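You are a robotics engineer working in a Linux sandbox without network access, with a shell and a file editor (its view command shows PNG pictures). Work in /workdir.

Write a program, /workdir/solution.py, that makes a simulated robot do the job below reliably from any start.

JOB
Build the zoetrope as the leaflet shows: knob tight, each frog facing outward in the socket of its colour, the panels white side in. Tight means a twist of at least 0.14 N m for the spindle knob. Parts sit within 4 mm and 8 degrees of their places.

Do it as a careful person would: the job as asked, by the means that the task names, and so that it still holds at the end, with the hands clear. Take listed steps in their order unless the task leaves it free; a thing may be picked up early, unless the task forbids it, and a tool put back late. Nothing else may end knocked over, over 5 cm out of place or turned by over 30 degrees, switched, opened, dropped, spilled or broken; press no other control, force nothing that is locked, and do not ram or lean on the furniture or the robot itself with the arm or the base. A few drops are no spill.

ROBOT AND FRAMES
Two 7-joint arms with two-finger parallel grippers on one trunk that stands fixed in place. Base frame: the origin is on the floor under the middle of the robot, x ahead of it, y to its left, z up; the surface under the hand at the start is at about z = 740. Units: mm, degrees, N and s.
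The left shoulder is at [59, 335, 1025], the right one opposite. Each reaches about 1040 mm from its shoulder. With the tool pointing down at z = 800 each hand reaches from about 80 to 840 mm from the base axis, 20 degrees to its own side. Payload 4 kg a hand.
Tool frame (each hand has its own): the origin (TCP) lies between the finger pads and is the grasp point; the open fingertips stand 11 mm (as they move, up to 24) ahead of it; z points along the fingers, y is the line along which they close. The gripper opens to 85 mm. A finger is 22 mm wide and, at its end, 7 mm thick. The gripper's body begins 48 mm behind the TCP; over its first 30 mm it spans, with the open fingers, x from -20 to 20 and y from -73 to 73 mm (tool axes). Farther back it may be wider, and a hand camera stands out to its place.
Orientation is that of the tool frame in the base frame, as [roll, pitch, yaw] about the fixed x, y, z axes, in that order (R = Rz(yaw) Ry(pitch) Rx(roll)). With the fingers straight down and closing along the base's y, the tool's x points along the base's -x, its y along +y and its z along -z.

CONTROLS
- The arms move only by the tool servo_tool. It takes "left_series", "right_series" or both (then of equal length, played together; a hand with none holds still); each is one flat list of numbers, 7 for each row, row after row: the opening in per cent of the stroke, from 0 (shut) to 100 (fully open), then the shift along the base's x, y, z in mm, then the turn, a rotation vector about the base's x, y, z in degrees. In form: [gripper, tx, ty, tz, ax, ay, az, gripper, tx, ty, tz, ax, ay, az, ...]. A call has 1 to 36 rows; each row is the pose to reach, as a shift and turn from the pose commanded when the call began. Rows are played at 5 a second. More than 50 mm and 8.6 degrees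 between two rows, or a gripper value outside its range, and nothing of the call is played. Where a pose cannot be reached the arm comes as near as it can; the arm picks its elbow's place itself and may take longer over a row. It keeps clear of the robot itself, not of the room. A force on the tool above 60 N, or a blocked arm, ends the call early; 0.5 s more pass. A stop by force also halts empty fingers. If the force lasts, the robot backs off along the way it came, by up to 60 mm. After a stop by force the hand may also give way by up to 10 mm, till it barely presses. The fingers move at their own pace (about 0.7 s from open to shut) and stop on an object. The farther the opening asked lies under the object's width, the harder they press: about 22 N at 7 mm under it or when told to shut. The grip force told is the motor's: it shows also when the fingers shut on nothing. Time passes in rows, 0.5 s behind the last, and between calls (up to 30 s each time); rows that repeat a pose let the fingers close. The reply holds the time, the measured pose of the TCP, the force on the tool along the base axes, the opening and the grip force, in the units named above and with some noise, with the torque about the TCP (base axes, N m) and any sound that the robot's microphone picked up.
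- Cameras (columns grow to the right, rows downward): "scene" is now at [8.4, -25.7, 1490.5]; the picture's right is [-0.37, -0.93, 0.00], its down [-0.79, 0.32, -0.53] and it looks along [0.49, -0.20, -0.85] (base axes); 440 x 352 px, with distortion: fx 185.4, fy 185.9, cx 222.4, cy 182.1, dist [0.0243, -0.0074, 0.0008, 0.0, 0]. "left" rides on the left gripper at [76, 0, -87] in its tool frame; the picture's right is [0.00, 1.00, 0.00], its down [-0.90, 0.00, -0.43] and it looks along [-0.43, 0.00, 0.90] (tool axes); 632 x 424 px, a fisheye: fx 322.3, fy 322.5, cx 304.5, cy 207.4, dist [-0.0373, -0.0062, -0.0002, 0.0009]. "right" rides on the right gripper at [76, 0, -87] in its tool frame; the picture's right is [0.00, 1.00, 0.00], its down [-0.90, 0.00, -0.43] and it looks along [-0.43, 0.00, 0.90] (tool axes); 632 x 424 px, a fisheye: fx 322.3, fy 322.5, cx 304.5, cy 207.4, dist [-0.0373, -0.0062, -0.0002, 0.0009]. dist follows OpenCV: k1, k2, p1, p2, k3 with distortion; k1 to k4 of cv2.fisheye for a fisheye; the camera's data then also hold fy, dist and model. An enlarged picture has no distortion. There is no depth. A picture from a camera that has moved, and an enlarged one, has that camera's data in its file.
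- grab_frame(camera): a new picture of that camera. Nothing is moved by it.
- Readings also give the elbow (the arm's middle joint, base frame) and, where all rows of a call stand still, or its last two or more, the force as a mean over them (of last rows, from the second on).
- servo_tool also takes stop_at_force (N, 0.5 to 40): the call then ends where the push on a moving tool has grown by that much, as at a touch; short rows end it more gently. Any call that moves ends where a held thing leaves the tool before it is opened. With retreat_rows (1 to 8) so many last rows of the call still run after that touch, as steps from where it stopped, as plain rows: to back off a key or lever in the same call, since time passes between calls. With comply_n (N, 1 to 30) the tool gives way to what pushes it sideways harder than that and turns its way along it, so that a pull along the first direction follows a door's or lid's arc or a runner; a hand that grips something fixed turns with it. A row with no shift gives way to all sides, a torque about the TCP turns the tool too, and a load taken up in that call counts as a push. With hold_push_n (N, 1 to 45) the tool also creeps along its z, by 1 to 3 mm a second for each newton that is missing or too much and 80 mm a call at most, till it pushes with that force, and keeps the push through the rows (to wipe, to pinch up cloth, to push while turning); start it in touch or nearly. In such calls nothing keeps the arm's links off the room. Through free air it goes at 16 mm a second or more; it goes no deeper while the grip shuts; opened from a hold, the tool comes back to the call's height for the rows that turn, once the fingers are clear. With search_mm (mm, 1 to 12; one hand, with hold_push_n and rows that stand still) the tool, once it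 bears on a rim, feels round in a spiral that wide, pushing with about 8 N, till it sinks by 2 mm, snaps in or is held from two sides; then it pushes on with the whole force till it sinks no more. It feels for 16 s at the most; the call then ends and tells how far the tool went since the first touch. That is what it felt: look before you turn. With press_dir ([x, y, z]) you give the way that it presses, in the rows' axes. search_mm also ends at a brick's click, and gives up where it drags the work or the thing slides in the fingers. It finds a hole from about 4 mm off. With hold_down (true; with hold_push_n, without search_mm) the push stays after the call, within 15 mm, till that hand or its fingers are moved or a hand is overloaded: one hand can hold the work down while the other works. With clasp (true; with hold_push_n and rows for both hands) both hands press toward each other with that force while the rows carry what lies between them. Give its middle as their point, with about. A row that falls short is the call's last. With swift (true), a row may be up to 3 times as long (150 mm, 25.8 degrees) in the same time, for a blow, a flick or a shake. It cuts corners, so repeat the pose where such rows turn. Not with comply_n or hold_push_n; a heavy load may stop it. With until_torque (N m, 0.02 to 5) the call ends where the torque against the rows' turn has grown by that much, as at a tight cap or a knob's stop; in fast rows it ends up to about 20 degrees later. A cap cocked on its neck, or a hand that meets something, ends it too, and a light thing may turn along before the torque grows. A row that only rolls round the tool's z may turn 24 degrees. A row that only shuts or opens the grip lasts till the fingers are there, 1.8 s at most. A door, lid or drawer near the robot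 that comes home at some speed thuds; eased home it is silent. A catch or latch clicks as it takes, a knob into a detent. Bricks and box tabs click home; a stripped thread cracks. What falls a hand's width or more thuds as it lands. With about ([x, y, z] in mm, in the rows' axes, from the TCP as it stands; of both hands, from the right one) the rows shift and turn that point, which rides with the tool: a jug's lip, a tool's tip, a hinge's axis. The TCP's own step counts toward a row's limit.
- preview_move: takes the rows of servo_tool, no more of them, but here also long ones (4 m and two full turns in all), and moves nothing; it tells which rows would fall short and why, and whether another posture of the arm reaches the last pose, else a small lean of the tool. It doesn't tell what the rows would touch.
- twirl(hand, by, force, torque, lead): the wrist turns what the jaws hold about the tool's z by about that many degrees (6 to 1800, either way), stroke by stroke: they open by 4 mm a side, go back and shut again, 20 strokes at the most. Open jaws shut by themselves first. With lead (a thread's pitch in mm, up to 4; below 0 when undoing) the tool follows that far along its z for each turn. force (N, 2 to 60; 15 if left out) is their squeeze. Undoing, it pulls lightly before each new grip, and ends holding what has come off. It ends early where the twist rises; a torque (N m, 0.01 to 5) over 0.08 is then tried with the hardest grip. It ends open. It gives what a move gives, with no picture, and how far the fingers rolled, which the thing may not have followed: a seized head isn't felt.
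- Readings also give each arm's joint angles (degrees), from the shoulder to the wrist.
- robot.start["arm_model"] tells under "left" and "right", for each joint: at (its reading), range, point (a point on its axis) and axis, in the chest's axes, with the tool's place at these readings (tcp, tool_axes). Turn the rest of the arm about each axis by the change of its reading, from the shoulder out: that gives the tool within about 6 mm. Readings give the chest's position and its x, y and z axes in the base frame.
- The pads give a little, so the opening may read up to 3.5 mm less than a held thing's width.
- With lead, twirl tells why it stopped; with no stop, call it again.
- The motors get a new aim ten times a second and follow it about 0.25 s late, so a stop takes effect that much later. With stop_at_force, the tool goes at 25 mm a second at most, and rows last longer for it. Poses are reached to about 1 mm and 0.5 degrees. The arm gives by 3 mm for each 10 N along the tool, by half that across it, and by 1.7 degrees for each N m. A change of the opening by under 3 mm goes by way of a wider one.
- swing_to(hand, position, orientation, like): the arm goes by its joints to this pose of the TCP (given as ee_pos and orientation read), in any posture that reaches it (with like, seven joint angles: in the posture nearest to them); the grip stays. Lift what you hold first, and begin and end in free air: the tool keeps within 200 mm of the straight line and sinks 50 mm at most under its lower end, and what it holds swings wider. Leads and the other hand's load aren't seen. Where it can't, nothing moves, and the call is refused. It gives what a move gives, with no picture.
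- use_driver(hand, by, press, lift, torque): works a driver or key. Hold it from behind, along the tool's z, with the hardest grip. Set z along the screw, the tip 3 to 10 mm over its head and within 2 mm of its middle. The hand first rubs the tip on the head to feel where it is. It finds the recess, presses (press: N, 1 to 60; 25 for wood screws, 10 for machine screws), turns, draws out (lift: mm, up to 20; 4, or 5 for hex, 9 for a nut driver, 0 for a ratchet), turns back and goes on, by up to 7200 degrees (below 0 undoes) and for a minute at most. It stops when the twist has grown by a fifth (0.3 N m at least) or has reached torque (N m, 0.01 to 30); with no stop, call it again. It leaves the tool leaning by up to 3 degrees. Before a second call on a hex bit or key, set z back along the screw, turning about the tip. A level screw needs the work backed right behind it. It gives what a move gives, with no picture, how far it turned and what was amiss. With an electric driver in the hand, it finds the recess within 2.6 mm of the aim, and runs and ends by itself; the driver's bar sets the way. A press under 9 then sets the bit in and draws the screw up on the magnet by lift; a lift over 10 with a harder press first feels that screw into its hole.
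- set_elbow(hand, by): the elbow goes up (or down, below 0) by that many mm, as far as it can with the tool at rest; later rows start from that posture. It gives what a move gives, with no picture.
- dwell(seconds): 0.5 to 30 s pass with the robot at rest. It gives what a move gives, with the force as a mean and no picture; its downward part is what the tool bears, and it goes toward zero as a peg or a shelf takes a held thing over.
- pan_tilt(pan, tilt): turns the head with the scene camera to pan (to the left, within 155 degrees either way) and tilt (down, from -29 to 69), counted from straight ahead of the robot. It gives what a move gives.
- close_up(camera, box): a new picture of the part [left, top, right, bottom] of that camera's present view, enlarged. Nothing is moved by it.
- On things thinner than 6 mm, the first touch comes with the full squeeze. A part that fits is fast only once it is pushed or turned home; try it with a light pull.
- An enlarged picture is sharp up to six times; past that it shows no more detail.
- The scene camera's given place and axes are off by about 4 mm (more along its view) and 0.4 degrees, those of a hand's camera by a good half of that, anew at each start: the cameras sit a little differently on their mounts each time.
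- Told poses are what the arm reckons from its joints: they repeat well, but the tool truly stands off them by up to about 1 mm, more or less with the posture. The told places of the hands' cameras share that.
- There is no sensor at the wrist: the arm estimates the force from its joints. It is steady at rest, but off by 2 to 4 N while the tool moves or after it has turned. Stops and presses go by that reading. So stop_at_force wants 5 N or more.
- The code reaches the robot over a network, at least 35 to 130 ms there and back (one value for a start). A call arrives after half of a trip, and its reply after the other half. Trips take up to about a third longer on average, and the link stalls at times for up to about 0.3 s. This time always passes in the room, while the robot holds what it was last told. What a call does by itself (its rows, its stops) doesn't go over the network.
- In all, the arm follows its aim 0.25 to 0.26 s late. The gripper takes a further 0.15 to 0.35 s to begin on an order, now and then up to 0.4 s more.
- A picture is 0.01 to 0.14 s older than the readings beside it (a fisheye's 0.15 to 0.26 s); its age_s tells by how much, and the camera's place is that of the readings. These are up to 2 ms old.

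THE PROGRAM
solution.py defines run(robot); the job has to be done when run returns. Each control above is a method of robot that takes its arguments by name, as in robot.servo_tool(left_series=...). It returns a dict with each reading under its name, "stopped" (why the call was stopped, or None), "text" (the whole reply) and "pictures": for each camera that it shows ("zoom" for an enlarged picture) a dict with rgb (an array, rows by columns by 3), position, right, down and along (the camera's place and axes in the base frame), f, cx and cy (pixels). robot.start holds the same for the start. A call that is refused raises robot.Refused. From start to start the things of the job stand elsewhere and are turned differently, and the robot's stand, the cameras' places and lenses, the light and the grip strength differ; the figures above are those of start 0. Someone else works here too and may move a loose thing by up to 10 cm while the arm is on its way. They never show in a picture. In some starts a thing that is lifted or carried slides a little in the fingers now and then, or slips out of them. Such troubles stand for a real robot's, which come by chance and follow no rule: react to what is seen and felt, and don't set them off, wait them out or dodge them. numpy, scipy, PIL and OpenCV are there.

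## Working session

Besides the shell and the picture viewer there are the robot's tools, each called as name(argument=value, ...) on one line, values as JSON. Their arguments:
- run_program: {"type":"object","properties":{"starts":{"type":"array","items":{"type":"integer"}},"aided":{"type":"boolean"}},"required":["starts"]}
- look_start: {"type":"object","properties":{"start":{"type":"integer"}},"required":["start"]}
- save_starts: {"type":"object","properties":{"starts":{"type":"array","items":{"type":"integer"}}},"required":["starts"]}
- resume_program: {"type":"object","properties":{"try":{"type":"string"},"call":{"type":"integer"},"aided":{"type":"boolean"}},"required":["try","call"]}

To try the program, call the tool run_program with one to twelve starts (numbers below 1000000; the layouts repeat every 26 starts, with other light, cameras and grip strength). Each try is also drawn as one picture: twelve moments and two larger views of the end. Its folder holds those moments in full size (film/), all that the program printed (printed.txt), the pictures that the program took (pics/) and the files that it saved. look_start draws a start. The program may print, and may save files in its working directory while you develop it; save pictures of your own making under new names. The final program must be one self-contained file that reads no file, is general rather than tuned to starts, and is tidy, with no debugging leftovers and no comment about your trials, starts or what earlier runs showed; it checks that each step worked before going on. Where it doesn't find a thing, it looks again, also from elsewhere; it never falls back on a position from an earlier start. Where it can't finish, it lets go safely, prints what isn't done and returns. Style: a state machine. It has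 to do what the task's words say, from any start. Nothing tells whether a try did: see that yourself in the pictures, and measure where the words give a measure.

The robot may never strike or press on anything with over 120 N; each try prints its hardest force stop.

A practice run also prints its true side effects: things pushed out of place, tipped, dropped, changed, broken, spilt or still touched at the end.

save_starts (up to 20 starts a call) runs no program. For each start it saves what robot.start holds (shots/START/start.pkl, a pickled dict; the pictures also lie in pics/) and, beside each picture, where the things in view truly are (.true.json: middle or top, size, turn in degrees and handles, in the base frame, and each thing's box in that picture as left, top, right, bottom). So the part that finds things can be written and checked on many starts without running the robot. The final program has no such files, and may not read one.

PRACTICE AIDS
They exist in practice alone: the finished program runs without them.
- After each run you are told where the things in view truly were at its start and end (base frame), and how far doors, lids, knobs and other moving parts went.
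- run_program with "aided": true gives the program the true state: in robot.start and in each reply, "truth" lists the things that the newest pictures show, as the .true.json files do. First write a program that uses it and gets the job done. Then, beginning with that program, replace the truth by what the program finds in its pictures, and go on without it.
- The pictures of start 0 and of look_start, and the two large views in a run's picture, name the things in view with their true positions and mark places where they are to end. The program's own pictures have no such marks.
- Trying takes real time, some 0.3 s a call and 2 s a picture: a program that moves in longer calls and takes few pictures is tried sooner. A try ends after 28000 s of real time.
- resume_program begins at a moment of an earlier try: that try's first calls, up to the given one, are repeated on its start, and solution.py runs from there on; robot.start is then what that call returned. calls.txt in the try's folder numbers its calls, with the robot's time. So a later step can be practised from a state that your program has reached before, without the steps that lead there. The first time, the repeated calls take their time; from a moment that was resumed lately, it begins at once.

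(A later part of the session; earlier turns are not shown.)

View /workdir/pics/a.png

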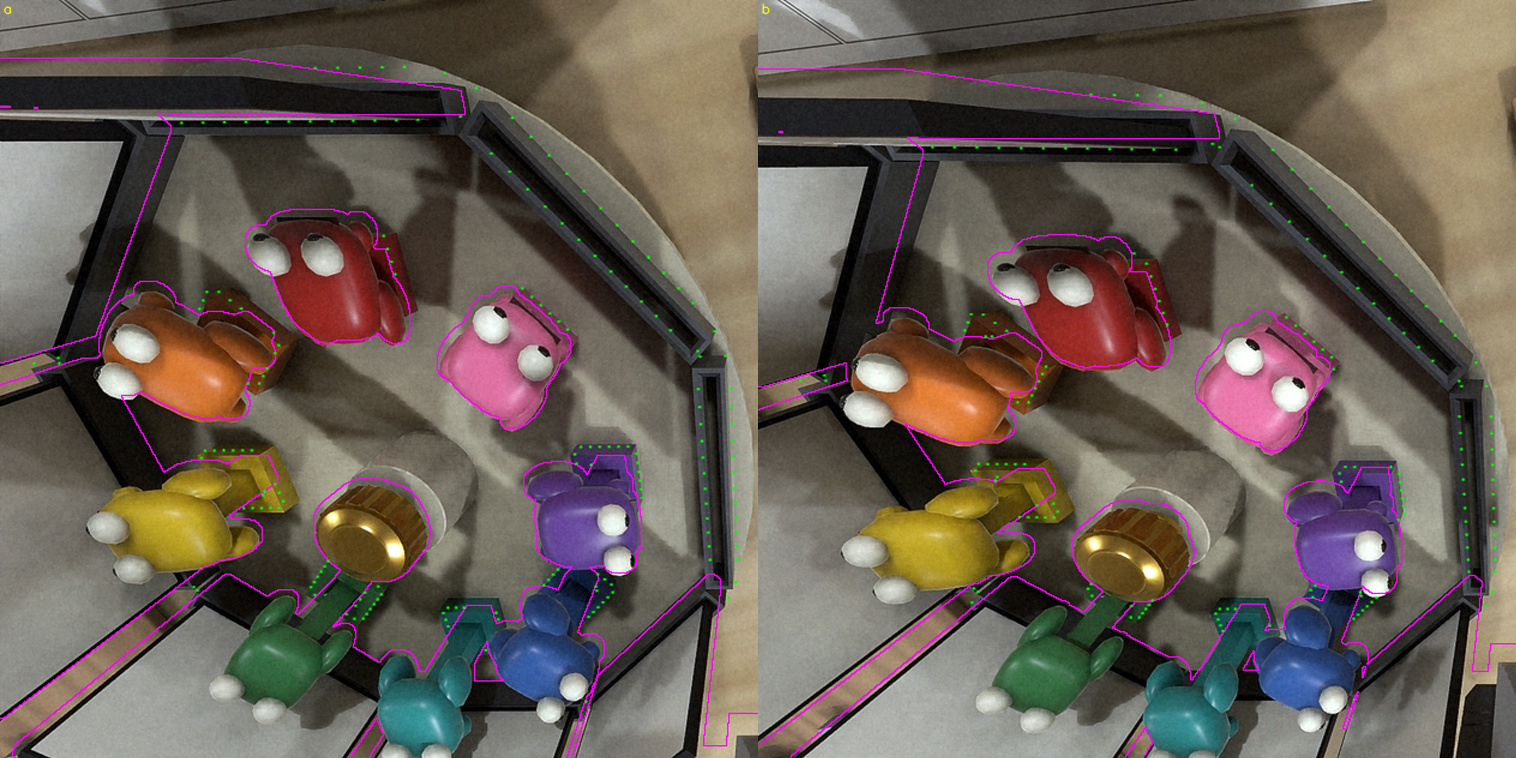

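```bash
cd /workdir; wc -l src/*; cat src/00_head* src/10_geometry*
```

```text
    18 src/00_head.py
   453 src/10_geometry.py
    60 src/15_colour.py
   245 src/20_robot.py
   332 src/30_parts.py
   330 src/40_vision.py
   247 src/45_scene.py
   216 src/50_plan.py
   544 src/60_machine.py
  2445 total
"""Builds the zoetrope: platter on the spindle, knob tight, eight frogs, eight panels.

Every part is found in the head camera's survey, measured from close by with a
hand camera, picked up, measured again in the hand, lowered until it is felt to
be home, and checked in a last picture. The state machine is at the end.
Units are mm, degrees and N.
"""

import contextlib
import copy
import functools
import itertools
from collections import namedtuple
from enum import Enum, auto

import cv2
import numpy as np
from scipy.spatial.transform import Rotation
# --------------------------------------------------------------------------
# Frames, cameras and edge fitting
# --------------------------------------------------------------------------

EX, EY, UP = np.eye(3)


def unit(v):
    v = np.asarray(v, float)
    return v / (np.linalg.norm(v, axis=-1, keepdims=True) + 1e-12)


def norm(v):
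    return float(np.linalg.norm(v))


def wrap(angle, period=360.0):
    return (angle + period / 2) % period - period / 2


def heading(v):
    return float(np.degrees(np.arctan2(v[1], v[0])))


def level(angle):
    """The level unit vector with this heading."""
    return np.array([np.cos(np.radians(angle)), np.sin(np.radians(angle)), 0.0])


def angle_between(a, b):
    return float(np.degrees(np.arccos(np.clip(unit(a) @ unit(b), -1, 1))))


def turn(vector):
    """The rotation matrix of a rotation vector in degrees."""
    return cv2.Rodrigues(np.radians(np.asarray(vector, float)))[0]


def turn_vector(matrix):
    return Rotation.from_matrix(matrix).as_rotvec(degrees=True)


class Pose:
    """A rigid transform: axes R (as columns) and origin p."""

    def __init__(self, R=None, p=(0, 0, 0)):
        self.R = np.eye(3) if R is None else np.asarray(R, float)
        self.p = np.array(p, float)

    @staticmethod
    def upright(p, yaw=0.0):
        return Pose(turn(UP * yaw), p)

    def __matmul__(self, other):
        return Pose(self.R @ other.R, self.R @ other.p + self.p)

    def __call__(self, points):
        return np.asarray(points, float) @ self.R.T + self.p

    def inv(self):
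        return Pose(self.R.T, -self.R.T @ self.p)

    def shifted(self, by):
        """Shifted in the parent's axes."""
        return Pose(self.R, self.p + by)

    def nudged(self, step):
        """Shifted by step[:3] and turned by step[3:] in its own axes."""
        return self @ Pose(turn(step[3:6]), step[:3])

    def swung(self, vector, pivot):
        """Turned about a point, both given in its own frame."""
        return self @ Pose(turn(vector), pivot) @ Pose(p=-pivot)

    def gap(self, other):
        """Distance and angle to another pose."""
        return norm(self.p - other.p), norm(turn_vector(self.R.T @ other.R))

    @property
    def yaw(self):
        return heading(self.R[:, 0])

    @property
    def tilt(self):
        return angle_between(self.R[:, 2], UP)


def told_camera(picture):
    axes = np.stack([picture["right"], picture["down"], picture["along"]], 1)
    return Pose(Rotation.from_matrix(axes).as_matrix(), picture["position"])


class View:
    """A picture together with the camera that took it."""

    def __init__(self, picture, mount_error=Pose(), cast=(1.0, 1.0, 1.0)):
        self.rgb = np.minimum(picture["rgb"][..., :3] * np.divide(max(cast), cast) + 0.5, 255).astype(np.uint8)
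        self.told = told_camera(picture)
        self.pose = self.told @ mount_error
        self.focal = np.array([picture["f"], picture.get("fy", picture["f"])], float)
        self.centre = np.array([picture["cx"], picture["cy"]], float)
        self.model = picture.get("model")
        self.dist = np.asarray(picture.get("dist", np.zeros(5)), float)
        self.size = np.array(self.rgb.shape[1::-1])
        self.smooth = cv2.GaussianBlur(self.rgb.astype(np.float32), (0, 0), 0.8)
        self.blind = None

    @property
    def grid(self):
        return np.stack(np.meshgrid(*map(np.arange, self.size)), -1)

    def tints(self):
        """For each pixel, the logarithms of red over green and of blue over green."""
        logs = np.log(self.smooth + 8)
        return logs[..., ::2] - logs[..., 1:2]

    def _spread(self, angle):
        """Distance from the picture's centre, over f, of a ray at this angle."""
        k = self.dist
        if self.model == "fisheye":
            a2 = angle * angle
            return angle * (1 + a2 * (k[0] + a2 * (k[1] + a2 * (k[2] + a2 * k[3]))))
        r = np.tan(np.minimum(angle, 1.1 if self.model else 1.55))
        return r * (1 + r * r * (k[0] + r * r * k[1]))

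    def project(self, points):
        q = (np.asarray(points, float) - self.pose.p) @ self.pose.R
        side = np.hypot(q[..., 0], q[..., 1]) + 1e-9
        scale = self._spread(np.arctan2(side, q[..., 2])) / side
        return q[..., :2] * scale[..., None] * self.focal + self.centre

    def rays(self, pixels):
        q = (np.asarray(pixels, float) - self.centre) / self.focal
        r = np.hypot(q[..., 0], q[..., 1]) + 1e-9
        if self.model:
            table = np.linspace(0, 1.4 if self.model == "fisheye" else 1.1, 600)
            angle = np.interp(r, self._spread(table), table)
        else:
            angle = np.arctan(r)
        local = np.concatenate([q * (np.sin(angle) / r)[..., None], np.cos(angle)[..., None]], -1)
        return local @ self.pose.R.T

    def on_level(self, pixels, z):
        """Where the rays of these pixels meet the level plane at height z."""
        rays = self.rays(pixels)
        return self.pose.p + rays * ((z - self.pose.p[2]) / rays[..., 2])[..., None]

    def scale(self, point):
        """Pixels per mm near a point."""
        side = unit(np.cross(np.asarray(point) - self.pose.p, self.pose.R[:, 1]))
        return norm(self.project(point + side) - self.project(point))

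    def shows(self, pixels, margin=3):
        inside = np.all((pixels >= margin) & (pixels <= self.size - 1 - margin), -1)
        return inside if self.blind is None else inside & (self.sample(pixels, self.blind) == 0)

    def sample(self, pixels, image=None):
        image = self.smooth if image is None else image
        pixels = np.asarray(pixels, np.float32)
        count = pixels[..., 0].size
        padded = np.zeros((count // 1000 + 1, 1000, 2), np.float32)
        padded.reshape(-1, 2)[:count] = pixels.reshape(-1, 2)
        values = cv2.remap(image, padded, None, cv2.INTER_LINEAR, borderMode=cv2.BORDER_REPLICATE)
        return values.reshape((-1,) + image.shape[2:])[:count].reshape(pixels.shape[:-1] + image.shape[2:])

    def showing(self, mask):
        """The same camera with a mask for its picture."""
        twin = copy.copy(self)
        twin.smooth = cv2.GaussianBlur(np.dstack([mask, mask]).astype(np.float32) * 100, (0, 0), 1.0)
        return twin

    def without(self, clouds):
        """The same view, blind where these convex bodies, given in the base frame, cover it."""
        twin = copy.copy(self)
        twin.blind = np.zeros(self.rgb.shape[:2], np.uint8) if self.blind is None else self.blind.copy()
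        for cloud in clouds:
            ahead = cloud[(cloud - self.pose.p) @ self.pose.R[:, 2] > 10]
            if len(ahead) > 2:
                Outline(ahead, Pose(), self).fill(twin.blind)
        twin.blind = cv2.dilate(twin.blind, np.ones((5, 5), np.uint8))
        return twin

    def around(self, point, radius, scale):
        """The part of the picture around a point, with so many pixels per mm there."""
        along = unit(point - self.pose.p)
        right = unit(np.cross(self.pose.R[:, 1], along))
        size = int(2 * radius * scale)
        part = redrawn([self], right, along, scale * norm(point - self.pose.p), [size / 2] * 2, [size] * 2)
        part.blind = 1 - self.shows(self.project(self.pose.p + part.rays(part.grid)), 0).astype(np.uint8)
        return part


def redrawn(views, right, along, focal, centre, size):
    """Views taken from one place, joined into the picture of another camera there."""
    picture = dict(rgb=np.zeros((size[1], size[0], 3), np.uint8), position=views[0].pose.p, right=right,
                   down=np.cross(along, right), along=along, f=focal, cx=centre[0], cy=centre[1])
    blank = View(picture)
    rays, inmost = blank.rays(blank.grid), np.zeros(size[::-1])
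    for view in views:
        corners = view.rays(view.size * np.array([(0, 0), (0, 1), (1, 0), (1, 1)]))
        near = np.nonzero(rays @ view.pose.R[:, 2] > (corners @ view.pose.R[:, 2]).min())
        pixels = view.project(view.pose.p + rays[near])
        depth = np.minimum(pixels, view.size - 1 - pixels).min(-1)
        better = depth > inmost[near]
        where = near[0][better], near[1][better]
        picture["rgb"][where], inmost[where] = view.sample(pixels[better], view.rgb), depth[better]
    return View(picture)


def meeting_point(views, pixels):
    """The point nearest to one ray from each view."""
    across = [np.eye(3) - np.outer(ray, ray) for ray in (view.rays(at) for view, at in zip(views, pixels))]
    return np.linalg.solve(sum(across) + 1e-9 * np.eye(3), sum(a @ view.pose.p for a, view in zip(across, views)))


def segment(a, b, count, trim=0.12):
    """Points along a line and their tangents, as an array of n by 2 by 3."""
    a, b = np.asarray(a, float), np.asarray(b, float)
    points = a + np.linspace(trim, 1 - trim, count)[:, None] * (b - a)
    return np.stack([points, np.broadcast_to(unit(b - a), points.shape)], 1)


def rectangle(half_x, half_y, z, count_x, count_y):
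    corners = [(half_x, -half_y, z), (half_x, half_y, z), (-half_x, half_y, z), (-half_x, -half_y, z)]
    return np.concatenate([segment(corners[i], corners[(i + 1) % 4], count_x if i % 2 else count_y)
                           for i in range(4)])


def arc(radius, z, count, middle=0.0, span=360.0):
    a = np.radians(middle + span * ((np.arange(count) + 0.5) / count - 0.5))
    points = np.stack([radius * np.cos(a), radius * np.sin(a), np.full(count, float(z))], 1)
    return np.stack([points, np.stack([-np.sin(a), np.cos(a), 0 * a], 1)], 1)


def placed(pose, edges):
    return np.stack([pose(edges[:, 0]), edges[:, 1] @ pose.R.T], 1)


def globe(count):
    """So many directions, evenly spread."""
    k = np.arange(count) + 0.5
    z, a = 1 - 2 * k / count, k * np.pi * (3 - np.sqrt(5))
    return np.stack([np.sqrt(1 - z * z) * np.cos(a), np.sqrt(1 - z * z) * np.sin(a), z], 1)


def ball(centre, radius):
    return np.add(centre, radius * globe(80))


def lump(centre, radii, count, power=2.0):
    """Points on an ellipsoid; a higher power makes it more like a box."""
    directions = globe(count)
    return np.add(centre, np.multiply(radii, directions / np.linalg.norm(directions, power, 1, keepdims=True)))


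def block(xs, ys, zs):
    return np.array(list(itertools.product(xs, ys, zs)), float)


class Outline:
    """The outline in a view of a convex body, given as points in its own frame."""

    def __init__(self, cloud, pose, view):
        pixels = view.project(pose(cloud))
        corners = cv2.convexHull(pixels.astype(np.float32), returnPoints=False)[:, 0]
        self.pixels, self.points = pixels[corners], cloud[corners]

    def covers(self, pixels, margin=0.0):
        along = unit(np.roll(self.pixels, -1, 0) - self.pixels)
        offset = pixels[:, None] - self.pixels
        return (along[:, 0] * offset[..., 1] - along[:, 1] * offset[..., 0]).min(1) > -margin

    def edges(self, spacing):
        """Edges along the outline, so many pixels apart."""
        lengths = np.linalg.norm(np.roll(self.pixels, -1, 0) - self.pixels, axis=1)
        marks = np.r_[0, np.cumsum(lengths)]
        part, side = np.modf(np.interp(np.arange(spacing / 2, marks[-1], spacing), marks, np.arange(len(marks))))
        side = side.astype(int)
        steps = (np.roll(self.points, -1, 0) - self.points)[side]
        return np.stack([self.points[side] + part[:, None] * steps, unit(steps)], 1)

    def fill(self, image, value=1):
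        return cv2.fillConvexPoly(image, np.round(self.pixels * 16).astype(np.int32), value, shift=4)


def silhouette(clouds, pose, view, spacing, screens=()):
    """Edges, so many mm apart, around the joint outline of convex pieces, but not across the screens."""
    outlines = [Outline(cloud, pose, view) for cloud in [*clouds, *screens]]
    scale = view.scale(pose(clouds[0][0]))
    found = []
    for outline in outlines[:len(clouds)]:
        edges = outline.edges(spacing * scale)
        pixels = view.project(pose(edges[:, 0]))
        hidden = np.zeros(len(edges), bool)
        for other in outlines:
            if other is not outline:
                hidden |= other.covers(pixels, 0.4 * scale)
        found.append(edges[~hidden])
    return np.concatenate(found)


def find_edges(view, edges, reach, floor=2.5):
    """Looks across each model edge, up to reach pixels, for a step in colour.

    Returns the pixels found, the edges' normals and which edges were found.
    """
    at = view.project(edges[:, 0])
    along = unit(view.project(edges[:, 0] + 0.2 * edges[:, 1]) - at)
    normal = along[:, ::-1] * [1, -1]
    steps = np.arange(-np.ceil(reach) - 1.5, np.ceil(reach) + 1.75, 0.5)
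    lanes = np.array([-2.0, -1.0, 0.0, 1.0, 2.0])
    grid = (at[:, None, None] + steps[None, :, None, None] * normal[:, None, None]
            + lanes[None, None, :, None] * along[:, None, None])
    profile = view.sample(grid).mean(2)
    slope = np.linalg.norm(profile[:, 2:] - profile[:, :-2], axis=2)
    inner, offsets = slope[:, 1:-1], steps[2:-2]
    peaks = (inner >= slope[:, :-2]) & (inner >= slope[:, 2:]) & (inner > floor)
    merit = peaks * np.sqrt(inner) * np.exp(-0.7 * (offsets / reach) ** 2)
    rows, best = np.arange(len(at)), merit.argmax(1)
    before, peak, after = (slope[rows, best + i] for i in range(3))
    shift = offsets[best] + np.clip(0.25 * (after - before) / (2 * peak - before - after + 1e-6), -0.5, 0.5)
    found = (merit[rows, best] > 0) & view.shows(at, 3 + reach)
    return at + shift[:, None] * normal, normal, found


def solve(residuals, start, rounds=4, soft=None, prior=None):
    """Gauss-Newton fit. Residuals past soft count less; prior holds values near zero."""
    x = np.array(start, float)
    stiffness = np.zeros(len(x)) if prior is None else np.asarray(prior, float) ** 2
    for _ in range(rounds):
        r = residuals(x)
        J = np.stack([(residuals(x + 0.02 * e) - r) / 0.02 for e in np.eye(len(x))], 1)
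        weight = np.ones(len(r)) if soft is None else 1 / (1 + (r / soft) ** 2) ** 1.5
        normal = J.T @ (J * weight[:, None]) + np.diag(stiffness + 1e-6)
        step = np.linalg.solve(normal, -J.T @ (r * weight) - stiffness * x)
        x += step
        if np.abs(step).max() < 0.003:
            break
    return x


def fit_edges(views, model, start, reach, prior, tolerance):
    """Fits the values x of model(x, view), a set of edges, to the edges within reach (mm) in the views.

    Returns the values and the share of the model's edges that then lie within the tolerance.
    """
    matches, shown = [], 0
    for view in views:
        edges = model(start, view)
        scale = view.scale(edges[:, 0].mean(0))
        matches.append((view, scale) + find_edges(view, edges, max(2.0, reach * scale)))
        shown += view.shows(view.project(edges[:, 0]), 3 + reach * scale).sum()

    def residuals(values):
        return np.concatenate([((view.project(model(values, view)[ok, 0]) - pixels[ok]) * normal[ok]).sum(1) / scale
                               for view, scale, pixels, normal, ok in matches])

    if sum(match[4].sum() for match in matches) < 2 * len(start) + 2:
        return start, 0.0
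    grain = 0.7 / min(match[1] for match in matches)
    x = solve(residuals, start, 4, max(grain, reach * 0.4), prior)
    return x, float((np.abs(residuals(x)) < max(tolerance, grain)).sum() / max(shown, 1))


Fit = namedtuple("Fit", "pose merit")

ROUND = (0, 0, 30, 30, 30, 30)
LEVEL = (0, 0, 30, 30, 30, 0)
STANDING = (0, 0, 0.1, 30, 30, 0)
STIFF = (0.3, 0.3, 0.3, 0.1, 0.1, 0.1)
FREE = (0.02,) * 6


def fit_pose(views, edges, pose, reaches, prior=FREE, frame=None, tolerance=0.3):
    """Refines the pose of a rigid thing. edges(pose, view) gives its edges in its own frame.

    prior tells how firmly it is held along and about the axes of frame, else of its own.
    """
    frame = frame or pose
    inside = frame.inv() @ pose
    step, share = np.zeros(6), 0.0
    for reach in reaches:
        own = {view: placed(inside, edges(frame.nudged(step) @ inside, view)) for view in views}
        seen = [view for view in views if len(own[view])]
        if not seen:
            return Fit(pose, 0.0)
        step, share = fit_edges(seen, lambda x, view: placed(frame.nudged(x), own[view]), step, reach, prior, tolerance)
    return Fit(frame.nudged(step) @ inside, share)


def hunt(view, lines, xs, ys, yaws, z):
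    """The upright pose, of those on a grid, at which these edges run best along edges in the view."""
    logs = cv2.GaussianBlur(np.log(view.smooth + 30), (0, 0), 1.0)
    slopes = cv2.Sobel(logs, -1, 1, 0) + 1j * cv2.Sobel(logs, -1, 0, 1)
    field = -(slopes ** 2).sum(2) / ((abs(slopes) ** 2).sum(2) + 0.08)
    field = cv2.GaussianBlur(np.dstack([field.real, field.imag]).astype(np.float32), (0, 0), 2.0)
    places = block(xs, ys, [z])
    best = []
    for yaw in yaws:
        edges = placed(Pose.upright((0, 0, 0), yaw), lines)
        at = view.project(places[:, None] + edges[:, 0])
        along = unit(view.project(places[:, None] + edges.sum(1)) - at) @ [1, 1j]
        merit = (view.sample(at, field) @ [1, -1j] * along ** 2 * view.shows(at)).real.mean(1)
        best.append((merit.max(), yaw, places[merit.argmax()]))
    _, yaw, place = max(best)
    return Pose.upright(place, yaw)


def solid(xs, ys, zs, rounding=0.0, frame=Pose()):
    """A box with rounded upright edges, as one row: axes, middle, half sizes, rounding."""
    spans = np.array([xs, ys, zs], float)
    return np.r_[frame.R.ravel(), frame(spans.mean(1)), np.ptp(spans, axis=1) / 2, rounding][None]


def post(radius, low, high):
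    return solid((-radius, radius), (-radius, radius), (low, high), radius)


def moved(pose, solids):
    axes = pose.R @ solids[:, :9].reshape(-1, 3, 3)
    return np.c_[axes.reshape(-1, 9), pose(solids[:, 9:12]), solids[:, 12:]]


def distances(solids, points):
    """How far each point is from each solid; below 0 it is inside."""
    local = (points[None] - solids[:, None, 9:12]) @ solids[:, :9].reshape(-1, 3, 3)
    rounding = solids[:, None, 15]
    x, y, z = np.moveaxis(np.abs(local) - solids[:, None, 12:15], -1, 0)

    def corner(a, b):
        return np.hypot(np.maximum(a, 0), np.maximum(b, 0)) + np.minimum(np.maximum(a, b), 0)

    return corner(corner(x + rounding, y + rounding) - rounding, z)


def balls(xs, ys, zs, radius):
    """Balls that fill a box, as rows of centre and radius."""
    def spread(low, high):
        slack = max(0.0, (high - low) / 2 - radius)
        return (low + high) / 2 + np.linspace(-slack, slack, 1 + int(np.ceil(slack / (0.85 * radius) - 0.05)))

    centres = block(spread(*xs), spread(*ys), spread(*zs))
    return np.c_[centres, np.full(len(centres), radius)]


def clearance(solids, body, pose, enough=40.0):
    """The narrowest gap between solids and a body of balls at this pose, up to enough."""
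    centres = pose(body[:, :3])
    middle = (centres.min(0) + centres.max(0)) / 2
    span = (np.linalg.norm(centres - middle, axis=1) + body[:, 3]).max()
    near = solids[distances(solids, middle[None])[:, 0] < span + enough]
    return float((distances(near, centres) - body[:, 3]).min(initial=enough))
```

```bash
cd /workdir; cat src/20_robot* src/15_colour*
```

```text
# --------------------------------------------------------------------------
# The robot: arms, grippers and cameras
# --------------------------------------------------------------------------

SIDES = ("left", "right")
STROKE = 85.0
PACE = 36.0
LENS = np.array([76.0, 0.0, -87.0])


class Setback(Exception):
    """A step did not work; the state machine looks again and repeats it."""


class NoWay(Setback):
    """An arm cannot get to where it is wanted; it has not moved."""


def fingers_down(yaw, pitch=0.0):
    """Tool axes with the camera side at this heading; pitch lowers the camera side."""
    return turn(UP * yaw) @ np.diag([1.0, -1.0, -1.0]) @ turn(-EY * pitch)


def backed(tool, distance):
    """A tool pose drawn back along the fingers."""
    return tool.shifted(-distance * tool.R[:, 2])


def tip_ahead(width):
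    """How far the fingertips stand ahead of the TCP at this opening."""
    return np.sqrt(57.15 ** 2 - (width / 2 - 5) ** 2) - 32.4


def eased(count):
    """Fractions of a move for so many rows, gentle at both ends."""
    t = np.arange(1, count + 1) / count
    return t if count < 4 else t - 0.35 * np.sin(2 * np.pi * t) / (2 * np.pi)


class Camera:
    """One of the three cameras, with the corrections found for its mount and its colour cast."""

    WIDEST = np.array([1.5, 1.0])

    def __init__(self, rig, name):
        self.rig, self.name = rig, name
        self.error, self.cast = Pose(), np.ones(3)
        self.lens = View(rig.robot.start["pictures"][name]) if name in rig.robot.start["pictures"] else self.frame()

    def frame(self):
        self.lens = View(self.rig.robot.grab_frame(camera=self.name)["pictures"][self.name], self.error, self.cast)
        return self.lens

    def balance(self, view, points, colour=(1.0, 1.0, 1.0)):
        """Finds the colour cast from how one of its views shows points of a known colour."""
        pixels = view.project(points)
        seen = view.sample(pixels[view.shows(pixels)])
        seen = seen[(seen.max(1) < 245) & (seen.min(1) > 25)]
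        if len(seen) > 20:
            self.cast = np.clip(self.cast * np.median(seen / seen[:, 1:2], 0) / colour, (0.9, 1, 0.7), (1.35, 1, 1.1))

    def zoom(self, points):
        """A close-up that shows these points, blind where the gripper is."""
        arm, lens = self.rig.arms.get(self.name), self.lens
        if arm:
            lens.told = arm.pose @ arm.mount
        lens.pose = lens.told @ self.error
        ahead = lens.pose.inv()(points)
        flat = np.clip(ahead[:, :2] / np.maximum(ahead[:, 2:], 1.0), -self.WIDEST, self.WIDEST)
        corners = np.sort(lens.project(lens.pose(block(*zip(flat.min(0), flat.max(0)), [1]))), 0)
        box = np.r_[np.clip(corners[1] - 2, 0, lens.size - 20), np.clip(corners[2] + 2, 20, lens.size)]
        box[2:] = np.maximum(box[2:], box[:2] + 20)
        reply = self.rig.robot.close_up(camera=self.name, box=[int(round(b)) for b in box])
        view = View(reply["pictures"]["zoom"], self.error, self.cast)
        return view.without(arm.clouds) if arm else view


class Arm:
    """One arm: its readings, its reach and its moves."""

    def __init__(self, rig, side):
        self.rig, self.side = rig, side
        self.sign = 1.0 if side == "left" else -1.0
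        model = rig.robot.start["arm_model"][side]
        joints = np.array(model["point"])
        self.shoulder = np.r_[joints[0, :2], joints[1, 2]] + rig.reading["chest position"]
        self.upper, self.fore = norm(joints[3] - joints[1]), norm(joints[5] - joints[3])
        self.hand = norm(model["tcp"] - joints[5])
        self.park = Pose(fingers_down(45 * self.sign), (270, 550 * self.sign, 1110))
        self.opening = min(STROKE, self.width)
        self.camera = Camera(rig, side)
        self.mount = self.pose.inv() @ self.camera.lens.told

    def _read(self, name):
        return np.array(self.rig.reading[f"{self.side}_{name}"], float)

    @property
    def pose(self):
        axes = Rotation.from_euler("xyz", self._read("orientation"), degrees=True).as_matrix()
        return Pose(axes, self._read("ee_pos"))

    @property
    def width(self):
        return float(self._read("grip_width"))

    @property
    def joints(self):
        return self._read("joint angles")

    @property
    def clouds(self):
        """The convex pieces of the gripper, without its camera."""
        return [self.pose(block(*(np.linspace(*span, 5) for span in box[:3]))) for box in jaw_boxes(self.width)]

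    def steady_torque(self, count):
        """The torque about the vertical, as the mean of so many readings."""
        return np.mean([self.rig.call("dwell", seconds=0.5)[f"{self.side}_torque"][2] for _ in range(count)])

    # Kinematics, with the elbow straight up and the links' small sideways offsets left out.

    def posture(self, pose):
        """The joint angles for a pose, and how much farther the arm could stretch."""
        wrist = pose.p - self.hand * pose.R[:, 2] - self.shoulder
        upper, fore = self.upper, self.fore
        bend = np.arccos(np.clip((wrist @ wrist - upper ** 2 - fore ** 2) / (2 * upper * fore), -1, 1))
        lean = angle_between(UP, wrist) - heading([upper + fore * np.cos(bend), fore * np.sin(bend)])
        hand = (turn(UP * heading(wrist)) @ turn(EY * (lean + np.degrees(bend)))).T @ pose.R
        joints = [-self.sign * heading(wrist), lean, 0.0, np.degrees(bend), self.sign * heading(hand[:, 2]),
                  angle_between(UP, hand[:, 2]), -self.sign * heading(hand[2])]
        return np.array(joints), upper + fore - norm(wrist)

    def room(self, *poses, winding=True):
        """How far, in about degrees, the arm stays from its limits at these poses; below 0 they are out of reach."""
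        rooms = []
        for pose in poses:
            q, stretch = self.posture(pose)
            rooms += [120 - abs(q[1]), 142 - q[3], (150 - abs(q[4])) / 2, 113 - q[5], q[5] - 12, (stretch - 4) / 2]
            if winding:
                rooms.append((168 - abs(q[6])) / 2)
        return min(rooms)

    def leg(self, start, end, pace=PACE, wrist=None):
        """The rows of a straight move. Given the last joint's angle, it turns the way that keeps it in range."""
        lean = angle_between(start.R[:, 2], end.R[:, 2]) * unit(np.cross(start.R[:, 2], end.R[:, 2]))
        roll = turn_vector((turn(lean) @ start.R).T @ end.R)[2]

        def at(t):
            return Pose(turn(lean * t) @ start.R @ turn(UP * roll * t), start.p + t * (end.p - start.p))

        if wrist is not None:
            for t in np.linspace(0, 1, 9):
                wrist += wrap(self.posture(at(t))[0][6] - wrist)
            if abs(wrist) > 180:
                roll -= 360 * np.sign(wrist) * self.sign
        count = int(np.ceil(max(norm(end.p - start.p) / pace, np.hypot(norm(lean), roll) / 6.2, 1)))
        return [at(t) for t in eased(count)]

    # Moves.

    def _series(self, rows, origin):
        series, last = [], np.zeros(3)
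        for pose in rows:
            short = turn_vector(pose.R @ origin.R.T)
            last = min(short, short - 360 * unit(short), key=lambda vector: norm(vector - last))
            series += [100 * self.opening / STROKE, *(pose.p - origin.p), *last]
        return {f"{self.side}_series": [float(value) for value in series]}

    def way_home(self):
        """Rows that lead up, over everything on the table, to the parking place."""
        x, y, z = self.pose.p
        high = Pose(self.pose.R, (min(x, 430.0), y, max(z, 1080.0)))
        return self.leg(self.pose, high) + self.leg(high, self.park, wrist=self.joints[6])

    def can_follow(self, rows, onward):
        """Asks the robot whether it can go through these rows from where it is, and on through some more poses."""
        some = [rows[int(k)] for k in np.linspace(0, len(rows) - 1, min(len(rows), 24))] + onward
        try:
            reply = self.rig.robot.preview_move(**self._series(some, self.pose))
        except self.rig.robot.Refused:
            return False
        return "fall short" not in reply["text"]

    def play(self, rows, origin=None, **options):
        """One servo call through these rows; origin is the pose taken as commanded now."""
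        return self.rig.call("servo_tool", **self._series(rows, origin or self.pose), **options)

    def follow(self, rows, again=True):
        """Goes through free air and comes to rest at the last row."""
        origin, waiting = self.pose, rows + rows[-1:]
        while waiting:
            batch = list(itertools.takewhile(lambda pose: origin.gap(pose)[1] < 165, waiting[:36]))
            stopped = self.play(batch, origin)["stopped"]
            if stopped:
                raise Setback(f"the {self.side} arm {stopped}")
            origin, waiting = batch[-1], waiting[len(batch):]
        distance, angle = self.pose.gap(origin)
        if distance > 2.5 or angle > 1.5:
            if not again or norm(self._read("contact_force")) > 10:
                raise Setback(f"the {self.side} arm fell short by {distance:.0f} mm and {angle:.0f} degrees")
            self.follow(self.leg(self.pose, origin), again=False)

    def move(self, target, pace=PACE):
        self.follow(self.leg(self.pose, target, pace))

    def feel(self, target, force, step=2.0):
        """Goes straight toward a pose until it touches something; tells whether it did."""
        return bool(self.play(self.leg(self.pose, target, step)[:36], stop_at_force=force)["stopped"])

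    def grip(self, opening):
        self.opening = min(opening, STROKE)
        self.play([self.pose] * 4)

    def swing(self, target):
        """Goes by the joints to a pose, and into the posture that the kinematics above describe."""
        self.rig.call("swing_to", hand=self.side, position=target.p.tolist(), like=self.posture(target)[0].tolist(),
                      orientation=Rotation.from_matrix(target.R).as_euler("xyz", degrees=True).tolist())

    @property
    def drift(self):
        """How far the shoulder or the wrist has slipped toward its mirrored posture."""
        return 180.0 if self.joints[5] < 0 else abs(self.joints[0] - self.posture(self.pose)[0][0])

    @property
    def parked(self):
        return self.pose.gap(self.park)[0] < 10


class Rig:
    """The robot with its latest readings."""

    def __init__(self, robot):
        self.robot = robot
        self.reading = dict(robot.start)
        self.arms = {}
        for side in SIDES:
            self.arms[side] = Arm(self, side)
        self.head = Camera(self, "scene")

    def call(self, control, **arguments):
        reply = getattr(self.robot, control)(**arguments)
        self.reading.update(reply)
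        return reply

    def other(self, arm):
        return self.arms["left" if arm.side == "right" else "right"]
# --------------------------------------------------------------------------
# Colours
# --------------------------------------------------------------------------

COLOURS = ("red", "orange", "yellow", "green", "teal", "blue", "purple", "pink")

# Samples of each colour, as View.tints gives them once the camera's cast is taken out.
TINTS = {
    "red": [(0.62, -0.02), (0.9, -0.08), (1.2, -0.2)], "orange": [(0.5, -0.55), (0.58, -0.85), (0.68, -1.3)],
    "yellow": [(0.03, -0.65), (0.1, -1.0), (0.17, -1.4)], "green": [(-0.3, -0.25), (-0.55, -0.48)],
    "teal": [(-0.33, -0.01), (-0.75, 0.0)], "blue": [(-0.16, 0.27), (-0.45, 0.52)],
    "purple": [(0.14, 0.33), (0.35, 0.65)], "pink": [(0.38, 0.2), (0.65, 0.24), (0.9, 0.3)],
    "brass": [(0.25, -0.7), (0.33, -1.0), (0.4, -1.35)],
    "plain": [(-0.02, 0.03), (0.0, -0.15), (0.06, -0.35), (0.2, -0.42), (0.13, 0.0), (0.3, -0.17), (0.42, -0.3)],
}


def _tint_table():
    names = np.array([name for name, samples in TINTS.items() for _ in samples])
    samples = np.concatenate(list(TINTS.values()))
    grid = np.stack(np.meshgrid(*[np.arange(-100, 100) / 50] * 2, indexing="ij"), -1)
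    return names[np.linalg.norm(grid[:, :, None] - samples, axis=-1).argmin(-1)]


TINT_NAMES = _tint_table()


def coloured(view, *names):
    """The mask of the pixels that have one of these colours."""
    cell = np.clip(np.round(view.tints * 50) + 100, 0, 199).astype(int)
    return np.isin(TINT_NAMES, names).astype(np.uint8)[cell[..., 0], cell[..., 1]]


def disc(diameter):
    return cv2.getStructuringElement(cv2.MORPH_ELLIPSE, (2 * int(diameter / 2) + 1,) * 2)


def centroid(mask):
    moments = cv2.moments(mask)
    return np.array([moments["m10"], moments["m01"]]) / max(moments["m00"], 1e-6)


Blob = namedtuple("Blob", "place area mask")


def blobs(view, mask, z, least, gap=2.5):
    """The patches of a mask, largest first, with place and area as if they lay at height z."""
    below = view.on_level(view.size / 2, z)
    scale = view.scale(below)
    mask = cv2.morphologyEx(mask, cv2.MORPH_OPEN, disc(max(2.0, 1.2 * scale)))
    count, labels, stats, centres = cv2.connectedComponentsWithStats(
        cv2.morphologyEx(mask, cv2.MORPH_CLOSE, disc(gap * scale)))
    found = []
    for k in np.nonzero(stats[1:, cv2.CC_STAT_AREA] > 12)[0] + 1:
        corners = view.on_level(centres[k] + [(0, 0), (1, 0), (0, 1)], z)
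        area = stats[k, cv2.CC_STAT_AREA] * (norm(corners[0] - view.pose.p) ** 2
                                             * norm(np.cross(*np.diff(unit(corners - view.pose.p), axis=0))))
        if area >= least and view.rays(centres[k])[2] < -0.3:
            found.append(Blob(corners[0], area, (labels == k) * mask))
    return sorted(found, key=lambda blob: -blob.area)
```

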